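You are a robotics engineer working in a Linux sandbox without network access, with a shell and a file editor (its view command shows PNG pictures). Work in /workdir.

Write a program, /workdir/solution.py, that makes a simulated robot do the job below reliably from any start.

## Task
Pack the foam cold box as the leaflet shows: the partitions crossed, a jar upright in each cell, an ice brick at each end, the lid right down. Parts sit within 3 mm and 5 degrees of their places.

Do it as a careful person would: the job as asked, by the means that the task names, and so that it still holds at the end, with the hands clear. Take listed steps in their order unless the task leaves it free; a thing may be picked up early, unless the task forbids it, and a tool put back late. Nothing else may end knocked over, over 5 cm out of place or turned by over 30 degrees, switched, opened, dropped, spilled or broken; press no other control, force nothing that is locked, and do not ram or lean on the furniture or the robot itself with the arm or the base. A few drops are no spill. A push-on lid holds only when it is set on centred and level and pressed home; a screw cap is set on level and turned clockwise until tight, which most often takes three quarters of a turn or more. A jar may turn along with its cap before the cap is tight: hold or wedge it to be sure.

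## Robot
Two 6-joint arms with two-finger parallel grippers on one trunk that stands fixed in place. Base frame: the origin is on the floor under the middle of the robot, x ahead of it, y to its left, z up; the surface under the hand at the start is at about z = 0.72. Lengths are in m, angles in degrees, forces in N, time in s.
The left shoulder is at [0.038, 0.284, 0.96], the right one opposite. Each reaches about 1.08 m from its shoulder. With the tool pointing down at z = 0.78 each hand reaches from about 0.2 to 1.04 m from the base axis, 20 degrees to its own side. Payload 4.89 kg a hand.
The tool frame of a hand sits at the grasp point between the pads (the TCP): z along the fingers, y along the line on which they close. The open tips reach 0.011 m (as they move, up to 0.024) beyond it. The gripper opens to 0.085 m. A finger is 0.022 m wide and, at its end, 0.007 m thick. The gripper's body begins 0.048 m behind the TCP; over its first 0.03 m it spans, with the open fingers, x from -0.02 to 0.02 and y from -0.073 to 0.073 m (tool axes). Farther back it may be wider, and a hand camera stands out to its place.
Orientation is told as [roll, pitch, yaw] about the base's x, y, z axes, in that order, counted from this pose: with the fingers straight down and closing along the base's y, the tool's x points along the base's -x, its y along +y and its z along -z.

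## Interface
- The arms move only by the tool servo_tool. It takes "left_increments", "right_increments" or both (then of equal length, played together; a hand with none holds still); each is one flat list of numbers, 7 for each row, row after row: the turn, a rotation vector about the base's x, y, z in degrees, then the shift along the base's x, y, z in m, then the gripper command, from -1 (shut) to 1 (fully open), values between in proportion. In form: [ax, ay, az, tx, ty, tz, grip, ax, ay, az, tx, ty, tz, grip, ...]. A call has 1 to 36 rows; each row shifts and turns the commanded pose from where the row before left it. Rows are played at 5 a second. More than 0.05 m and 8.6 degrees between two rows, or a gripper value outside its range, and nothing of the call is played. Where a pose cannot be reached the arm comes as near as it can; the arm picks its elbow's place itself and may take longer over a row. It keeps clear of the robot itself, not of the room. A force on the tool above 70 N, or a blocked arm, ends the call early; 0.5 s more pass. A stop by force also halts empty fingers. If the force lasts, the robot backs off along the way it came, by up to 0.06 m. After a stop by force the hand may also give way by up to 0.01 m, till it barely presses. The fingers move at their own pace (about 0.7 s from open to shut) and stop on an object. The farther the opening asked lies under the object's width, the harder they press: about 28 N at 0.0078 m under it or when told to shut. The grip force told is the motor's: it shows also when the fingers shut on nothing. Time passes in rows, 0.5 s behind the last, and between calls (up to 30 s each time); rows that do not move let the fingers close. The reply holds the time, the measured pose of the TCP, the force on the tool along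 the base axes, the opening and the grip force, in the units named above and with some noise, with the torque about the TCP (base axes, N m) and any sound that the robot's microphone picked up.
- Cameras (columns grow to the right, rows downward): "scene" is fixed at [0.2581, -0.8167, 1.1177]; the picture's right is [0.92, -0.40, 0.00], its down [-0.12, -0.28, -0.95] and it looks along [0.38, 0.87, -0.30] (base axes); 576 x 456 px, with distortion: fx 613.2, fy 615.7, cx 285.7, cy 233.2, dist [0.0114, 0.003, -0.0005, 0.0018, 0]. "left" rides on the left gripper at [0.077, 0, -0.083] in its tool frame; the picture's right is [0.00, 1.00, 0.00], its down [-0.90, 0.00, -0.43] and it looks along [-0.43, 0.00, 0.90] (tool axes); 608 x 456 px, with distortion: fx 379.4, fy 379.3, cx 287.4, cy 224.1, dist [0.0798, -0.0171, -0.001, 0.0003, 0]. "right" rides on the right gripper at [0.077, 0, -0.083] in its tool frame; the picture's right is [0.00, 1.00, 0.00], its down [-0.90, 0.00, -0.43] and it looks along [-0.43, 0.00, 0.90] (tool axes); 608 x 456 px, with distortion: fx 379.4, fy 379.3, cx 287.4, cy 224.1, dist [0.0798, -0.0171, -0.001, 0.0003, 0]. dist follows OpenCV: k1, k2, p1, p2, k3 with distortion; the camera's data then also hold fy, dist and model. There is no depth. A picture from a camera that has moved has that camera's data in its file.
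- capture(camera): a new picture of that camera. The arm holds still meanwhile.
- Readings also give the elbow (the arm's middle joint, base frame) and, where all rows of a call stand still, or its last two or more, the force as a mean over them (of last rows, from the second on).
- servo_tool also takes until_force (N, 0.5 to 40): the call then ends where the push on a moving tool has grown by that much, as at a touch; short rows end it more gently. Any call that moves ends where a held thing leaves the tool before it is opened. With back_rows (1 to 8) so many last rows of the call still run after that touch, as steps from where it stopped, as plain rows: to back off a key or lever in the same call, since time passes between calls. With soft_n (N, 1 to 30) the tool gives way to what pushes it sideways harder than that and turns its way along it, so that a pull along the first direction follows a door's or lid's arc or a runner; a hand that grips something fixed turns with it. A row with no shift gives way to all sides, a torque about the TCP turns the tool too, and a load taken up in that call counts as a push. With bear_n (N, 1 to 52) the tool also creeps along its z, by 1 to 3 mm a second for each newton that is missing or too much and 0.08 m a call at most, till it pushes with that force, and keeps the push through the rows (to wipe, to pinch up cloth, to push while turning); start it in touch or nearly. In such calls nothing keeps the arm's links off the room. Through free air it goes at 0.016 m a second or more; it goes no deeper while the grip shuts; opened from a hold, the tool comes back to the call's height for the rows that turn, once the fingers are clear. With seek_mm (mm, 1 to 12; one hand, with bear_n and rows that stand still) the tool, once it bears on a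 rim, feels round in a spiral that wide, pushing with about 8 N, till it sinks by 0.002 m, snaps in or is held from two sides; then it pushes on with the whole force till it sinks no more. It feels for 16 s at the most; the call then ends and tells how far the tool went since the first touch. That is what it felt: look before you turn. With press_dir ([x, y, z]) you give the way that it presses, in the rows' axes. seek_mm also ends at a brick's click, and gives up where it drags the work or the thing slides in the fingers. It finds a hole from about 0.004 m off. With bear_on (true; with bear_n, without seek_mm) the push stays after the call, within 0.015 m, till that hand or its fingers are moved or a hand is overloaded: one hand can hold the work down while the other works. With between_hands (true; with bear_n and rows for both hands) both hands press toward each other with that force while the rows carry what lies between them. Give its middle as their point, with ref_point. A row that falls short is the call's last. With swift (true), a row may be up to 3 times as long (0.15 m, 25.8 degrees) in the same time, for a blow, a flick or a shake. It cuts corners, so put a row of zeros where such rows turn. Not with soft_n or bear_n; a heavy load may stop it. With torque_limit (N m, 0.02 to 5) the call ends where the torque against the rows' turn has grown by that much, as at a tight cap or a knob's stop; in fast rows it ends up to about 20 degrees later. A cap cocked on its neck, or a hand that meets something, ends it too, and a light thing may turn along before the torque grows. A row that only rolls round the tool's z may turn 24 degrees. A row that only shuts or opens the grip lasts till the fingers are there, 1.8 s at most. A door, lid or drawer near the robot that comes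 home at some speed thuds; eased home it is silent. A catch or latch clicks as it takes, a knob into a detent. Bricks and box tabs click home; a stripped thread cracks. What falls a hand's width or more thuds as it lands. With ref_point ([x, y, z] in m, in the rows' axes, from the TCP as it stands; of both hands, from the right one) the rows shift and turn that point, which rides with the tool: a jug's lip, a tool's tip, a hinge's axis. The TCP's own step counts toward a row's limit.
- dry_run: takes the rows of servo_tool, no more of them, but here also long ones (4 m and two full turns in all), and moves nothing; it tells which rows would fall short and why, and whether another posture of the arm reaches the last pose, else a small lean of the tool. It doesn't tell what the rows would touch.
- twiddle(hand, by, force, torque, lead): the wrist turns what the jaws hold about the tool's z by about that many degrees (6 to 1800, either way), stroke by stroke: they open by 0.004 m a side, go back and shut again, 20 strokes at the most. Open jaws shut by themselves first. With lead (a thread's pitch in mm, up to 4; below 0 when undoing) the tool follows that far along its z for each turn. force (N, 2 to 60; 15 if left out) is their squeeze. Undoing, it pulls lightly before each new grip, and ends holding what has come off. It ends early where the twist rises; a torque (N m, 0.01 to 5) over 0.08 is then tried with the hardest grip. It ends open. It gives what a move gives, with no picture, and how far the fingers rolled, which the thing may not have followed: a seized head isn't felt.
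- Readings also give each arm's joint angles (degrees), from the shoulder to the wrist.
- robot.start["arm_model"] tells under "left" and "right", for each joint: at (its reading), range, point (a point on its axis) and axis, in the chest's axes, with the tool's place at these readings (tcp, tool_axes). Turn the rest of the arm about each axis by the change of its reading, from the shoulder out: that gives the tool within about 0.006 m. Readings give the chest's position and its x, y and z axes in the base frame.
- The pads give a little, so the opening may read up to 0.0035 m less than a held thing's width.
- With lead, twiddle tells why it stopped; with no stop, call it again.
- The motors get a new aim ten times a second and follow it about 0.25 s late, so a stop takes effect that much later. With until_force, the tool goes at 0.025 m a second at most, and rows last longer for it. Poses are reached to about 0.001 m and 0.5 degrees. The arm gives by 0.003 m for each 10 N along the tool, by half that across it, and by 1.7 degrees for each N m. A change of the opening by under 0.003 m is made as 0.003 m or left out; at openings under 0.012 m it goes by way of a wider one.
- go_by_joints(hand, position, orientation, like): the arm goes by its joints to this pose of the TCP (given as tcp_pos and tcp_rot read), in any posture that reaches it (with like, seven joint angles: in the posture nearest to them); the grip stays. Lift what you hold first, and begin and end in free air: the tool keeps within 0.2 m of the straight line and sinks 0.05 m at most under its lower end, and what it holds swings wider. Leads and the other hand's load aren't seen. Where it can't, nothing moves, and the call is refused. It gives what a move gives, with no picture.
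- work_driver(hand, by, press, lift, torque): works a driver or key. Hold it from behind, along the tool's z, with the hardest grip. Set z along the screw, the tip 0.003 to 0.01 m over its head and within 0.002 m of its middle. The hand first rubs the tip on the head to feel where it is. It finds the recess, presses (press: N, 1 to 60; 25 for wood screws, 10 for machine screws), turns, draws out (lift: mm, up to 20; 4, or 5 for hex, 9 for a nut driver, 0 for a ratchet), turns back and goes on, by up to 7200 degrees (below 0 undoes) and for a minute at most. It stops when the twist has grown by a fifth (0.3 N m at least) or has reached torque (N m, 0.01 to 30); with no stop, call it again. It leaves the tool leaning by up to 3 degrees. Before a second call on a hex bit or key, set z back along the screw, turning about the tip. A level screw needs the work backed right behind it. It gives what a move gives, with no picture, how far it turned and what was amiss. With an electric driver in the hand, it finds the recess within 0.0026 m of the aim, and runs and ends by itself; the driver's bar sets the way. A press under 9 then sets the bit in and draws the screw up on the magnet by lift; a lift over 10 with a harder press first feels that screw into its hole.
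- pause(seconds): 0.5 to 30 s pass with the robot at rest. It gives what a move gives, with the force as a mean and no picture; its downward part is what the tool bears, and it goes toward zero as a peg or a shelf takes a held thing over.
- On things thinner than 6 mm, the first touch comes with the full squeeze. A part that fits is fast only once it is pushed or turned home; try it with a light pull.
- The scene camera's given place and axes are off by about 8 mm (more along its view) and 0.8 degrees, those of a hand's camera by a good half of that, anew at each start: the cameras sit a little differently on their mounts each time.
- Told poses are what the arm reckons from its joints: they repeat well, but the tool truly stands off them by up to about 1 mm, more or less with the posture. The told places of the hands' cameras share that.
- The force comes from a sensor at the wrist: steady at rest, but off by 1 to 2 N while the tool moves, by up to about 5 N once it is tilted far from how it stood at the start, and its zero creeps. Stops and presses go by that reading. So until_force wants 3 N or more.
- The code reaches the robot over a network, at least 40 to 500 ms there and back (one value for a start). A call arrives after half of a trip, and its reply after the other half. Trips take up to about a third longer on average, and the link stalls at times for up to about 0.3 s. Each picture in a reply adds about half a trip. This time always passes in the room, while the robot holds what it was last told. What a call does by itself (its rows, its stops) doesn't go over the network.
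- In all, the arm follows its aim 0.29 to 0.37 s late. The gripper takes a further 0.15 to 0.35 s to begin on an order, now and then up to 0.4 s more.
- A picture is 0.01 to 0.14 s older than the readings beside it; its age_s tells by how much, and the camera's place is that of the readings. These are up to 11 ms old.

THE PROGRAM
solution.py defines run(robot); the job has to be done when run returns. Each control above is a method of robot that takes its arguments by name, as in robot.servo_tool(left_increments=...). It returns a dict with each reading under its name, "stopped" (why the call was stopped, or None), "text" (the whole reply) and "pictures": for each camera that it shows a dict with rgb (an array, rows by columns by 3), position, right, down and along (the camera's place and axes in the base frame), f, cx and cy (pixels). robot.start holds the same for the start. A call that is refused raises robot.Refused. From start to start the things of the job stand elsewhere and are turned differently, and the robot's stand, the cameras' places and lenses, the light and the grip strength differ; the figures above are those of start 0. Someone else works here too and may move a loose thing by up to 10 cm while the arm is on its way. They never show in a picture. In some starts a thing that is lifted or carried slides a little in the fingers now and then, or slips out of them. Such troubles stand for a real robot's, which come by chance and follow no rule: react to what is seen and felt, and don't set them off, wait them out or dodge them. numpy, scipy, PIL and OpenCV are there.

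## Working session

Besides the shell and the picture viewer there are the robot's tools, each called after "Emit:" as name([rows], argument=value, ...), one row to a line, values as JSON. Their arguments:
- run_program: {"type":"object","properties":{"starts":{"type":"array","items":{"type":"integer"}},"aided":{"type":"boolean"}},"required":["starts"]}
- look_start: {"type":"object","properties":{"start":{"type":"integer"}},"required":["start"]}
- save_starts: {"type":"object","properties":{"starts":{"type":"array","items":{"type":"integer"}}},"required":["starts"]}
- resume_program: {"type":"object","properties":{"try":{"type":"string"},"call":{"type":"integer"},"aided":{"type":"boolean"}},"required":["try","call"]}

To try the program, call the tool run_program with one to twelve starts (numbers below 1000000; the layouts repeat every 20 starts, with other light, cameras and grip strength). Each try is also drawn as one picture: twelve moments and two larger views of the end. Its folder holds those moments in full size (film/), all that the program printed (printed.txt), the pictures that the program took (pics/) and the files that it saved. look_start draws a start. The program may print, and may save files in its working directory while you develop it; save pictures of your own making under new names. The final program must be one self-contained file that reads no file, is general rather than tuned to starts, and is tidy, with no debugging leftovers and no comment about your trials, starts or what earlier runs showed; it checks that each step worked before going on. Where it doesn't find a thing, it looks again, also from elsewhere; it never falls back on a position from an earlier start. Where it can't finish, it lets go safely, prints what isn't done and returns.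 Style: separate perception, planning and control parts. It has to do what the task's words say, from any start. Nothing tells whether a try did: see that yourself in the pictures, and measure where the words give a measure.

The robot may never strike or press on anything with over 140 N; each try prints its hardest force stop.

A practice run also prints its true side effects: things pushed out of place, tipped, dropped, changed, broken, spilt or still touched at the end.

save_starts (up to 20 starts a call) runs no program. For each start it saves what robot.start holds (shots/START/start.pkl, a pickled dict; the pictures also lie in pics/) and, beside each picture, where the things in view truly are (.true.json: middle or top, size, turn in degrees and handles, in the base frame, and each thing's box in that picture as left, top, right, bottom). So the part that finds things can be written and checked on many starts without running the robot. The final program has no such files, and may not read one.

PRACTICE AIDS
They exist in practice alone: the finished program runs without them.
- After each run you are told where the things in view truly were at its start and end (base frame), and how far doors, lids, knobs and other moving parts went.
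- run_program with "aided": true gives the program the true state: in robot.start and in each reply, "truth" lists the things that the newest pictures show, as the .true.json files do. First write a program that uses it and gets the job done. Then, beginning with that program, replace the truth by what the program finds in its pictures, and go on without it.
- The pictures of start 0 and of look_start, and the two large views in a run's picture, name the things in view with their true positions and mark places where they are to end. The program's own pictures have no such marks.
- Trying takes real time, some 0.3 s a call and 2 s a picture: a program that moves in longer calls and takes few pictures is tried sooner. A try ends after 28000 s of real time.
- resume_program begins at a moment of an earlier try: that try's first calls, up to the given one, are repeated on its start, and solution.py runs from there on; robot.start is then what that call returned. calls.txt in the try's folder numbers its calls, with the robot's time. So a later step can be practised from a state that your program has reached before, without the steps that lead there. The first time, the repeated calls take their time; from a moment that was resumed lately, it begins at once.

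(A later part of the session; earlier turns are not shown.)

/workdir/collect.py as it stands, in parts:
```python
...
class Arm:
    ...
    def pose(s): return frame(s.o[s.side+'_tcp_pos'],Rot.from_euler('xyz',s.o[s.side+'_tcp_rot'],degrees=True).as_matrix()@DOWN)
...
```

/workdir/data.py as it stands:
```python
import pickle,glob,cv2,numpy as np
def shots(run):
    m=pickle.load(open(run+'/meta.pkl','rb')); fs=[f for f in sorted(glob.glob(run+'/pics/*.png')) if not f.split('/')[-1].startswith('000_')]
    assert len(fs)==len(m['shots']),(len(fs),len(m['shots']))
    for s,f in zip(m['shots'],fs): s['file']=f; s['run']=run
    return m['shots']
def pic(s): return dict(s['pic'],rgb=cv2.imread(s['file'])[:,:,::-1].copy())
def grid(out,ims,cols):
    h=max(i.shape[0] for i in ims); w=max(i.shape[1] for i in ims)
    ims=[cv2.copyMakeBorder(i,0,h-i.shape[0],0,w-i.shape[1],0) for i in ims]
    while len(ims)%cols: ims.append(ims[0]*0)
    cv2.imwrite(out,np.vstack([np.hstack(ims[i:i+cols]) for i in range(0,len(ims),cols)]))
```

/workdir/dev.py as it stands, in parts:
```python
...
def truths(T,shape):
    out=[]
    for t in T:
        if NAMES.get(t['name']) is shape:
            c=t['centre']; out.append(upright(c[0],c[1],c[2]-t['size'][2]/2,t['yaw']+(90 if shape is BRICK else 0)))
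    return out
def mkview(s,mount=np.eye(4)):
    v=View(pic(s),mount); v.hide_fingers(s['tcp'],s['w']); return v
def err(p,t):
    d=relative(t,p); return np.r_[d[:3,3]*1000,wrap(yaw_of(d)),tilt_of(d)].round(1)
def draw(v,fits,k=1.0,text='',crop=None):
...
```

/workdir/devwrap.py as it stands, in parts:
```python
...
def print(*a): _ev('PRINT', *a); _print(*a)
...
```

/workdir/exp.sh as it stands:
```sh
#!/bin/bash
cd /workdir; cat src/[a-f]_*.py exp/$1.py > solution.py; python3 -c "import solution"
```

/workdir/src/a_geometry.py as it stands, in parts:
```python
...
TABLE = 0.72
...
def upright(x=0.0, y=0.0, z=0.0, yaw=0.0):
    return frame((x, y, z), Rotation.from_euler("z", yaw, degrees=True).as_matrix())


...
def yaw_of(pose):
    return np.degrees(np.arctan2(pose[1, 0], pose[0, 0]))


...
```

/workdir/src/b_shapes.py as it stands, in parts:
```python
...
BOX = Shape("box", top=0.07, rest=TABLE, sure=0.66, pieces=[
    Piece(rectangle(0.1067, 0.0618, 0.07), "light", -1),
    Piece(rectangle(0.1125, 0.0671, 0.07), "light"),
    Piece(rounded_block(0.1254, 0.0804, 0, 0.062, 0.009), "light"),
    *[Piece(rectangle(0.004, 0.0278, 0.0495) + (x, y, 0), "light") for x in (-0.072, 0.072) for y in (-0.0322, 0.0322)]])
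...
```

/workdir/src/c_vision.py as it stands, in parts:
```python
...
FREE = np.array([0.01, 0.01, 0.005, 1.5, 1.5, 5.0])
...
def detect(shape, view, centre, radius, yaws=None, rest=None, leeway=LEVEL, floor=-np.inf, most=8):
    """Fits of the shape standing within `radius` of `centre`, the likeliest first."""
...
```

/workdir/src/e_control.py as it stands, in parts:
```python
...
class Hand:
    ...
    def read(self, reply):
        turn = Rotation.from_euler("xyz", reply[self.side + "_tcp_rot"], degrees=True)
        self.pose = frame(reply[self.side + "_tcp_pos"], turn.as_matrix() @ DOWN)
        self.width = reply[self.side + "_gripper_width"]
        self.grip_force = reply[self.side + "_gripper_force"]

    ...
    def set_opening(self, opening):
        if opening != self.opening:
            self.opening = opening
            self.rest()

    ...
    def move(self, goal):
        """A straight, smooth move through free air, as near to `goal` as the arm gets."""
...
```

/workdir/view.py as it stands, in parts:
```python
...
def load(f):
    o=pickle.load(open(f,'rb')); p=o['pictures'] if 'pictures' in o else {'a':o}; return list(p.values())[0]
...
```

View /workdir/tmp/a.png

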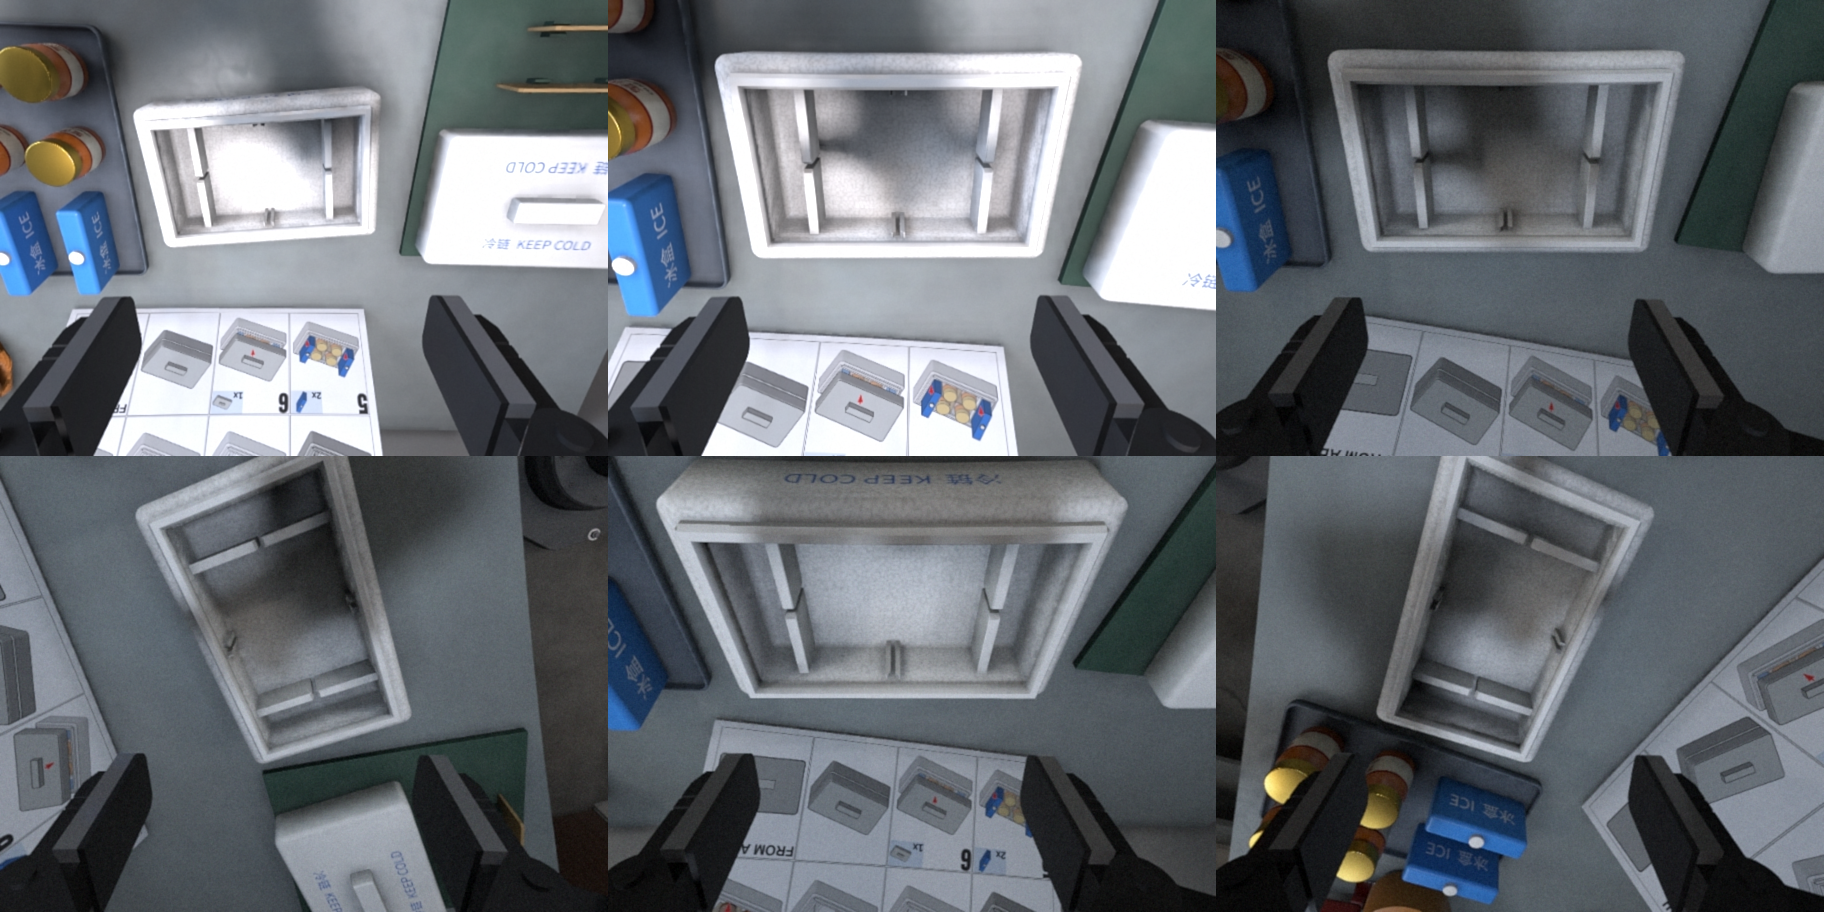

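```bash
cd /workdir && cat > t10.py <<'E'
from dev import *
B=shots('runs/011_start36'); A=shots('runs/011_start35')
ims=[]
for s in B[1:6]+A[1:2]:
    v=mkview(s,s['mount']); t=truths(s['truth'],BOX)[0]
    fs=[f for dz in np.arange(-.012,.013,.004) for f in detect(BOX,v,t[:3,3],0.024,yaw_of(t)+np.arange(-3,4,1.5),TABLE+dz,FREE,most=2)]
    f=max(fs,key=lambda f:f.support); print(err(f.pose,t),round(f.support,2),round(f.weakest,2),s['pic'].get('age_s'),np.round(s['pic']['dist'],3),s['tcp'][:3,3])
    ims.append(draw(v,[f]))
grid('tmp/a.png',ims,3)
E
python3 t10.py
```

```text
[ 3.5  5.3 -5.3 -0.6  0.3] 0.84 0.75 0.106 [ 0.08  -0.017 -0.001  0.     0.   ] [ 0.711  -0.0462  0.9832]
[-1.5  3.2  0.6 -0.5  0.1] 0.82 0.8 0.117 [ 0.08  -0.017 -0.001  0.     0.   ] [ 0.7147 -0.0625  1.002 ]
[ 0.2 -0.9  0.7 -0.5  0.2] 0.71 0.59 0.095 [ 0.08  -0.017 -0.001  0.     0.   ] [ 0.6606 -0.0423  0.9338]
[-0.3 -0.8 -0.1 -0.4  1.1] 0.79 0.76 0.116 [ 0.08  -0.017 -0.001  0.     0.   ] [ 0.7126 -0.0251  1.0017]
[ 0.7 -0.1  0.4 -0.4  0.8] 0.85 0.81 0.093 [ 0.08  -0.017 -0.001  0.     0.   ] [ 0.7215 -0.0424  0.9357]
[ 4.3 -4.   2.4  0.   0.8] 0.58 0.49 0.032 [ 0.08  -0.017 -0.001  0.     0.   ] [ 0.6919 -0.0479  0.9824]
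```

View /workdir/tmp/a.png

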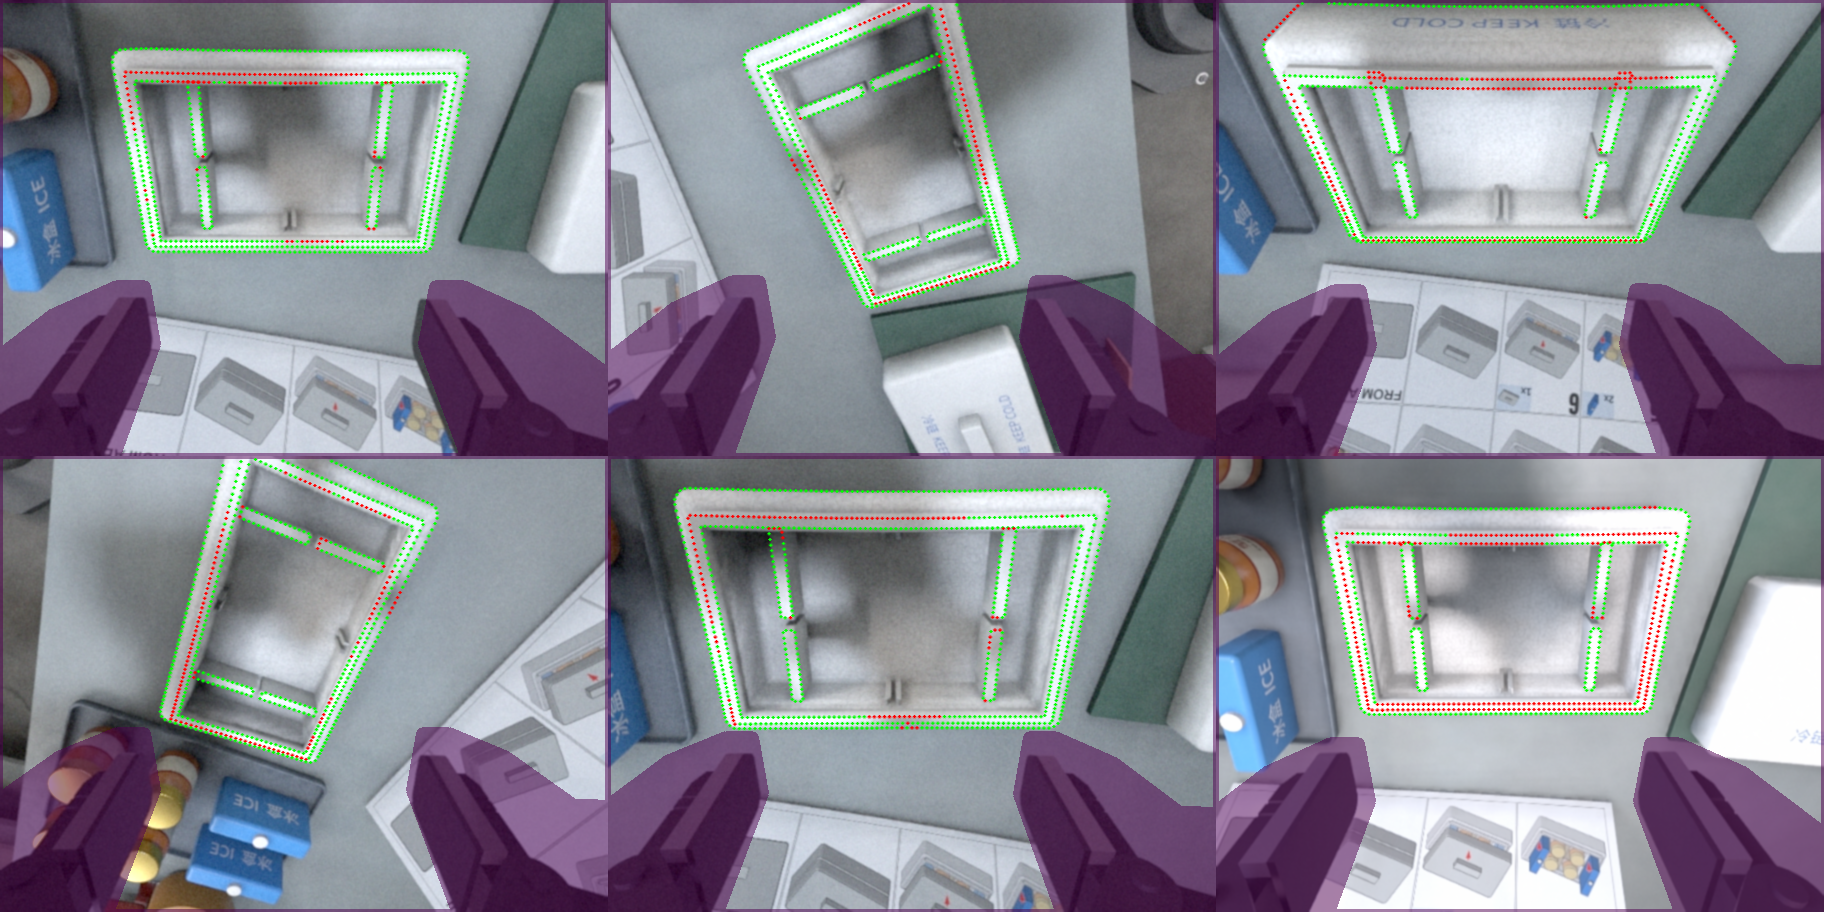

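Emit:
save_starts(starts=[30,31,32,33,34,35,36,37,38,39,40,41,42,43,44,45,46,47,48,49])

```text
shots/30: start.pkl, pics/000_scene.true.json, pics/000_right.true.json, pics/000_left.true.json
shots/31: start.pkl, pics/000_scene.true.json, pics/000_right.true.json, pics/000_left.true.json
shots/32: start.pkl, pics/000_scene.true.json, pics/000_right.true.json, pics/000_left.true.json
shots/33: start.pkl, pics/000_scene.true.json, pics/000_right.true.json, pics/000_left.true.json
shots/34: start.pkl, pics/000_scene.true.json, pics/000_right.true.json, pics/000_left.true.json
shots/35: start.pkl, pics/000_scene.true.json, pics/000_right.true.json, pics/000_left.true.json
shots/36: start.pkl, pics/000_scene.true.json, pics/000_right.true.json, pics/000_left.true.json
shots/37: start.pkl, pics/000_scene.true.json, pics/000_right.true.json, pics/000_left.true.json
shots/38: start.pkl, pics/000_scene.true.json, pics/000_right.true.json, pics/000_left.true.json
shots/39: start.pkl, pics/000_scene.true.json, pics/000_right.true.json, pics/000_left.true.json
shots/40: start.pkl, pics/000_scene.true.json, pics/000_right.true.json, pics/000_left.true.json
shots/41: start.pkl, pics/000_scene.true.json, pics/000_right.true.json, pics/000_left.true.json
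shots/42: start.pkl, pics/000_scene.true.json, pics/000_right.true.json, pics/000_left.true.json
shots/43: start.pkl, pics/000_scene.true.json, pics/000_right.true.json, pics/000_left.true.json
shots/44: start.pkl, pics/000_scene.true.json, pics/000_right.true.json, pics/000_left.true.json
shots/45: start.pkl, pics/000_scene.true.json, pics/000_right.true.json, pics/000_left.true.json
shots/46: start.pkl, pics/000_scene.true.json, pics/000_right.true.json, pics/000_left.true.json
shots/47: start.pkl, pics/000_scene.true.json, pics/000_right.true.json, pics/000_left.true.json
shots/48: start.pkl, pics/000_scene.true.json, pics/000_right.true.json, pics/000_left.true.json
shots/49: start.pkl, pics/000_scene.true.json, pics/000_right.true.json, pics/000_left.true.json
```

Emit:
save_starts(starts=[50,51,52,53,54,55,56,57,58,59,60,61,62,63,64,65,66,67,68,69])

```text
shots/50: start.pkl, pics/000_scene.true.json, pics/000_right.true.json, pics/000_left.true.json
shots/51: start.pkl, pics/000_scene.true.json, pics/000_right.true.json, pics/000_left.true.json
shots/52: start.pkl, pics/000_scene.true.json, pics/000_right.true.json, pics/000_left.true.json
shots/53: start.pkl, pics/000_scene.true.json, pics/000_right.true.json, pics/000_left.true.json
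shots/54: start.pkl, pics/000_scene.true.json, pics/000_right.true.json, pics/000_left.true.json
shots/55: start.pkl, pics/000_scene.true.json, pics/000_right.true.json, pics/000_left.true.json
shots/56: start.pkl, pics/000_scene.true.json, pics/000_right.true.json, pics/000_left.true.json
shots/57: start.pkl, pics/000_scene.true.json, pics/000_right.true.json, pics/000_left.true.json
shots/58: start.pkl, pics/000_scene.true.json, pics/000_right.true.json, pics/000_left.true.json
shots/59: start.pkl, pics/000_scene.true.json, pics/000_right.true.json, pics/000_left.true.json
shots/60: start.pkl, pics/000_scene.true.json, pics/000_right.true.json, pics/000_left.true.json
shots/61: start.pkl, pics/000_scene.true.json, pics/000_right.true.json, pics/000_left.true.json
shots/62: start.pkl, pics/000_scene.true.json, pics/000_right.true.json, pics/000_left.true.json
shots/63: start.pkl, pics/000_scene.true.json, pics/000_right.true.json, pics/000_left.true.json
shots/64: start.pkl, pics/000_scene.true.json, pics/000_right.true.json, pics/000_left.true.json
shots/65: start.pkl, pics/000_scene.true.json, pics/000_right.true.json, pics/000_left.true.json
shots/66: start.pkl, pics/000_scene.true.json, pics/000_right.true.json, pics/000_left.true.json
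shots/67: start.pkl, pics/000_scene.true.json, pics/000_right.true.json, pics/000_left.true.json
shots/68: start.pkl, pics/000_scene.true.json, pics/000_right.true.json, pics/000_left.true.json
shots/69: start.pkl, pics/000_scene.true.json, pics/000_right.true.json, pics/000_left.true.json
```

Emit:
save_starts(starts=[70,71,72,73,74,75,76,77,78,79,80,81,82,83,84,85,86,87,88,89])

```text
shots/70: start.pkl, pics/000_scene.true.json, pics/000_right.true.json, pics/000_left.true.json
shots/71: start.pkl, pics/000_scene.true.json, pics/000_right.true.json, pics/000_left.true.json
shots/72: start.pkl, pics/000_scene.true.json, pics/000_right.true.json, pics/000_left.true.json
shots/73: start.pkl, pics/000_scene.true.json, pics/000_right.true.json, pics/000_left.true.json
shots/74: start.pkl, pics/000_scene.true.json, pics/000_right.true.json, pics/000_left.true.json
shots/75: start.pkl, pics/000_scene.true.json, pics/000_right.true.json, pics/000_left.true.json
shots/76: start.pkl, pics/000_scene.true.json, pics/000_right.true.json, pics/000_left.true.json
shots/77: start.pkl, pics/000_scene.true.json, pics/000_right.true.json, pics/000_left.true.json
shots/78: start.pkl, pics/000_scene.true.json, pics/000_right.true.json, pics/000_left.true.json
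shots/79: start.pkl, pics/000_scene.true.json, pics/000_right.true.json, pics/000_left.true.json
shots/80: start.pkl, pics/000_scene.true.json, pics/000_right.true.json, pics/000_left.true.json
shots/81: start.pkl, pics/000_scene.true.json, pics/000_right.true.json, pics/000_left.true.json
shots/82: start.pkl, pics/000_scene.true.json, pics/000_right.true.json, pics/000_left.true.json
shots/83: start.pkl, pics/000_scene.true.json, pics/000_right.true.json, pics/000_left.true.json
shots/84: start.pkl, pics/000_scene.true.json, pics/000_right.true.json, pics/000_left.true.json
shots/85: start.pkl, pics/000_scene.true.json, pics/000_right.true.json, pics/000_left.true.json
shots/86: start.pkl, pics/000_scene.true.json, pics/000_right.true.json, pics/000_left.true.json
shots/87: start.pkl, pics/000_scene.true.json, pics/000_right.true.json, pics/000_left.true.json
shots/88: start.pkl, pics/000_scene.true.json, pics/000_right.true.json, pics/000_left.true.json
shots/89: start.pkl, pics/000_scene.true.json, pics/000_right.true.json, pics/000_left.true.json
```

```bash
cd /workdir && python3 - <<'E'
import pickle,glob,numpy as np,cv2
R=[]
for d in glob.glob('shots/*/start.pkl'):
    s=pickle.load(open(d,'rb')); n=int(d.split('/')[1])
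    for c in('left','right'):
        im=np.asarray(s['pictures'][c]['rgb']).astype(np.float32); g=im.mean(2)
        noise=np.median(np.abs(cv2.Laplacian(g,-1)))/np.median(g)
        cast=np.median(im.reshape(-1,3),0)/np.median(g)
        R.append((n,c[0],np.percentile(g,99),(im.min(2)>245).mean(),noise,cast[0]-cast[2]))
f=lambda r:'%d%s:%.0f/%.3f/%.2f/%.2f'%r
for k,name in((2,'p99'),(3,'sat'),(4,'noise'),(5,'cast')):
    S=sorted(R,key=lambda r:r[k]); print(name,'low',*map(f,S[:5]),'\n   high',*map(f,S[-8:]))
print([f(r) for r in R if r[0]==35])
from data import *
im=cv2.imread(shots('runs/011_start35')[1]['file']); print(im[150,118:150,1], im[150,430:465,1], im[228:262,290,1],sep='\n')
E
```

```text
p99 low 61r:147/0.000/0.05/-0.18 38r:149/0.000/0.06/0.11 48r:151/0.000/0.08/-0.07 65r:153/0.000/0.04/0.03 49r:153/0.000/0.07/0.00 
   high 41r:241/0.004/0.05/0.00 58r:241/0.004/0.04/-0.03 1r:244/0.002/0.06/-0.03 30l:247/0.005/0.03/-0.14 70l:250/0.013/0.05/0.00 87l:252/0.011/0.04/-0.12 17l:252/0.012/0.05/-0.15 35r:255/0.022/0.02/0.06
sat low 3l:159/0.000/0.05/-0.14 3r:155/0.000/0.10/0.02 83l:194/0.000/0.06/-0.08 83r:192/0.000/0.03/0.05 84l:187/0.000/0.07/-0.28 
   high 58r:241/0.004/0.04/-0.03 41r:241/0.004/0.05/0.00 30l:247/0.005/0.03/-0.14 31r:229/0.006/0.02/-0.14 87l:252/0.011/0.04/-0.12 17l:252/0.012/0.05/-0.15 70l:250/0.013/0.05/0.00 35r:255/0.022/0.02/0.06
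noise low 66l:200/0.000/0.02/-0.01 40l:191/0.000/0.02/-0.05 35r:255/0.022/0.02/0.06 15l:236/0.000/0.02/-0.20 35l:205/0.000/0.02/-0.12 
   high 89r:162/0.000/0.08/0.10 48r:151/0.000/0.08/-0.07 74l:157/0.000/0.09/-0.11 75r:169/0.000/0.09/-0.07 70r:211/0.000/0.09/0.20 63l:185/0.000/0.10/-0.13 3r:155/0.000/0.10/0.02 18l:170/0.000/0.11/-0.12
cast low 47l:195/0.000/0.03/-0.29 84l:187/0.000/0.07/-0.28 88l:189/0.000/0.03/-0.26 50l:229/0.000/0.03/-0.24 61l:161/0.000/0.02/-0.23 
   high 78r:167/0.000/0.08/0.09 89r:162/0.000/0.08/0.10 38r:149/0.000/0.06/0.11 67l:217/0.000/0.05/0.14 67r:223/0.000/0.04/0.15 2r:224/0.001/0.04/0.18 70r:211/0.000/0.09/0.20 87r:214/0.000/0.08/0.29
['35l:205/0.000/0.02/-0.12', '35r:255/0.022/0.02/0.06']
[139 141 144 144 141 162 230 255 254 254 254 255 255 255 255 255 255 254
 255 255 255 255 254 255 231 212 200 188 162 122  95  99]
[216 211 181 185 211 234 244 252 255 255 254 254 255 255 254 254 255 237
 255 255 255 255 255 248 223 203 174 159 158 157 157 156 155 155 154]
[ 81  85  88  91 102 112 117 139 159 163 170 176 171 164 181 210 225 233
 245 255 255 255 255 255 255 255 254 255 255 217 179 169 172 174]
```

```bash
cd /workdir && python3 -c "
import pickle
m=pickle.load(open('runs/011_start38/meta.pkl','rb'))
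print([(i,m['log'][i]['n'],m['log'][i]['tag'][-25:]) for i in (129,130,131)])
print(m['log'][131]['o']['text'][-420:])"; cat > exp/e4.py <<'E'
def run(robot):
    R=Hand(robot,'right'); R.opening=0.046
    def show(n):
        o=robot.pause(seconds=0.5); R.read(o)
        print(n,R.pose[:3,3],R.width,[(t['centre'],t['tilt']) for t in o['truth'] if 'brick' in t['name'] and t['centre'][1]<-0.2])
    R.move(upright(z=-0.03)@R.aim); R.set_opening(0); show('shut')
    R.move(upright(z=0.1)@R.aim); show('up')
    R.move(upright(y=0.15)@R.aim); show('side')
    print('\n'*3000)
E
./exp.sh e4
```

```text
[(129, 204, 'take/grasp/lower/play'), (130, 205, '_on/set_opening/rest/play'), (131, 206, 'take/rise/move/play')]
ight_gripper_width: 0.0
right_gripper_force: 23.9
right_joint angles: [2.9, 39.2, 0.0, 76.7, 126.1, 90.9, 5.8]
right_elbow: [0.3279, -0.399, 1.2891]
right joints allow a turn about the tool's z of: [170.0, -180.0]
chest position: [-0.0001, 0.0, 0.9601]
chest axes: [[1.0, 0.0, 0.0], [0.0, 1.0, 0.0], [0.0, 0.0, 1.0]]
stopped in row 5 (right hand): the held thing left the tool; the commanded pose is now the measured one
```

```bash
cd /workdir && ls && wc -l src/*.py && cat build.sh exp.sh && cat src/a_geometry.py src/b_shapes.py
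```

```text
ana1.py
ana2.py
build.sh
calls.py
collect.py
data.py
dev.py
devwrap.py
ex1.py
ex2.py
ex3.py
ex4.py
exp
exp.sh
geo0.py
lib0.py
lib1.py
m1.py
m2.py
pics
runs
shots
show_truth.py
showlog.py
slides.py
solution.py
src
start0
summ.py
t1.py
t10.py
t2.py
t3.py
t4.py
t5.py
t6.py
t7.py
t8.py
t9.py
tmp
view.py
   62 src/a_geometry.py
   77 src/b_shapes.py
  314 src/c_vision.py
  118 src/d_plan.py
  183 src/e_control.py
  392 src/f_job.py
 1146 total
#!/bin/bash
cd /workdir; cat src/[a-f]_*.py > solution.py; [ "$1" = dev ] && cat devwrap.py >> solution.py; python3 -c "import solution"; wc -l solution.py
#!/bin/bash
cd /workdir; cat src/[a-f]_*.py exp/$1.py > solution.py; python3 -c "import solution"
import itertools
from collections import Counter
from dataclasses import dataclass, field

import cv2
import numpy as np
from scipy.optimize import least_squares
from scipy.spatial.transform import Rotation

# ============================================================================
# Geometry: poses are 4 x 4 matrices, lengths are in m, angles in degrees.
# ============================================================================

TABLE = 0.72
DOWN = np.diag([-1.0, 1.0, -1.0])
CAMERA_PLACE = np.array([0.077, 0.0, -0.083])
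FULL_OPENING = 0.085


def frame(position=(0, 0, 0), rotation=np.eye(3)):
    pose = np.eye(4)
    pose[:3, :3], pose[:3, 3] = rotation, position
    return pose


def upright(x=0.0, y=0.0, z=0.0, yaw=0.0):
    return frame((x, y, z), Rotation.from_euler("z", yaw, degrees=True).as_matrix())


def nudge(step):
    """Pose for a shift step[:3] and a rotation vector step[3:]."""
    return frame(step[:3], cv2.Rodrigues(np.radians(step[3:]))[0])


def apply(pose, points):
    return np.asarray(points) @ pose[:3, :3].T + pose[:3, 3]


def relative(origin, pose):
    return np.linalg.inv(origin) @ pose


def yaw_of(pose):
    return np.degrees(np.arctan2(pose[1, 0], pose[0, 0]))


def tilt_of(pose):
    return np.degrees(np.arccos(np.clip(pose[2, 2], -1, 1)))


def wrap(angle, about=0.0, period=180.0):
    return (angle - about + period / 2) % period - period / 2 + about


def apart(a, b):
    """Level distance between two poses."""
    return np.linalg.norm(a[:2, 3] - b[:2, 3])


def tip_length(opening):
    """How far the finger tips reach beyond the TCP."""
    return np.interp(opening, [0.026, 0.048, 0.06, 0.085], [0.023, 0.022, 0.019, 0.011])


# ============================================================================
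# Perception: things are known by the outlines of their convex pieces.
# ============================================================================

# Mixes of red, green and blue in which a colour stands out from what is round it.
HUES = {"tan": (1.0, -0.5, -0.5), "gold": (-0.6, 1.6, -1.0), "blue": (-1.0, 0.0, 1.0)}
# The least change per pixel that counts as an edge.
EDGE_SLOPE = {"light": 0.022, "tan": 0.012, "gold": 0.012, "blue": 0.016}


def rectangle(half_x, half_y, z):
    return np.array([(x, y, z) for x in (-half_x, half_x) for y in (-half_y, half_y)])


def disc(radius, z):
    angles = np.linspace(0, 2 * np.pi, 48, endpoint=False)
    return np.c_[radius * np.cos(angles), radius * np.sin(angles), np.full(48, z)]


def rounded_block(half_x, half_y, bottom, top, radius):
    octant = np.array([step for step in itertools.product(range(5), repeat=3) if sum(step) == 4], float)
    octant *= radius / np.linalg.norm(octant, axis=1, keepdims=True)
    corner = np.array([half_x, half_y, (top - bottom) / 2]) - radius + octant
    corners = [corner * signs for signs in itertools.product((-1, 1), repeat=3)]
    return np.vstack(corners) + (0, 0, (top + bottom) / 2)


def card_corners(half):
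    profile = [(half - 0.004, 0), (half, 0.004), (half, 0.046), (half - 0.004, 0.05)]
    return np.array([(side * x, y, z) for x, z in profile for side in (-1, 1) for y in (-0.0018, 0.0018)])


@dataclass(eq=False)
class Piece:
    """A convex set of points; `sign` is 1 if it has more of the channel than its surroundings."""
    points: np.ndarray
    channel: str
    sign: int = 1


@dataclass(eq=False)
class Shape:
    """A kind of thing, with its origin under its middle and x along its length."""
    name: str
    pieces: list
    top: float              # height of its upper face
    rest: float             # where its foot is expected before it is packed
    sure: float             # support from which a fit counts as the thing
    round: bool = False
    rival: object = None    # another shape that this one's outline partly fits
    bulk: object = None     # points that span it, where the pieces don't

    @property
    def points(self):
        return np.vstack([piece.points for piece in self.pieces]) if self.bulk is None else self.bulk


BOX = Shape("box", top=0.07, rest=TABLE, sure=0.66, pieces=[
    Piece(rectangle(0.1067, 0.0618, 0.07), "light", -1),
    Piece(rectangle(0.1125, 0.0671, 0.07), "light"),
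    Piece(rounded_block(0.1254, 0.0804, 0, 0.062, 0.009), "light"),
    *[Piece(rectangle(0.004, 0.0278, 0.0495) + (x, y, 0), "light") for x in (-0.072, 0.072) for y in (-0.0322, 0.0322)]])
LID = Shape("lid", top=0.045, rest=TABLE + 0.009, sure=0.72, rival=BOX, pieces=[
    Piece(rounded_block(0.1251, 0.0801, 0, 0.045, 0.009), "light"),
    Piece(rounded_block(0.0443, 0.0123, 0.054, 0.06, 0.003), "light")])
LONG_CARD = Shape("long partition", top=0.05, rest=TABLE + 0.009, sure=0.74, pieces=[
    Piece(card_corners(0.0752), "tan")])
SHORT_CARD = Shape("short partition", top=0.05, rest=TABLE + 0.009, sure=0.7, rival=LONG_CARD, pieces=[
    Piece(card_corners(0.0592), "tan")])
JAR = Shape("jar", top=0.072, rest=TABLE + 0.004, sure=0.68, round=True, pieces=[
    Piece(np.vstack([disc(0.023, 0.0575), disc(0.023, 0.071), disc(0.0218, 0.0722)]), "gold")],
    bulk=np.vstack([disc(0.025, 0), disc(0.025, 0.05), disc(0.023, 0.072)]))
BRICK = Shape("ice brick", top=0.066, rest=TABLE + 0.004, sure=0.66, pieces=[
    Piece(rounded_block(0.056, 0.0132, 0, 0.066, 0.005), "blue"),
    Piece(np.vstack([disc(0.008, 0.066), disc(0.008, 0.0706)]), "blue", -1)])
```

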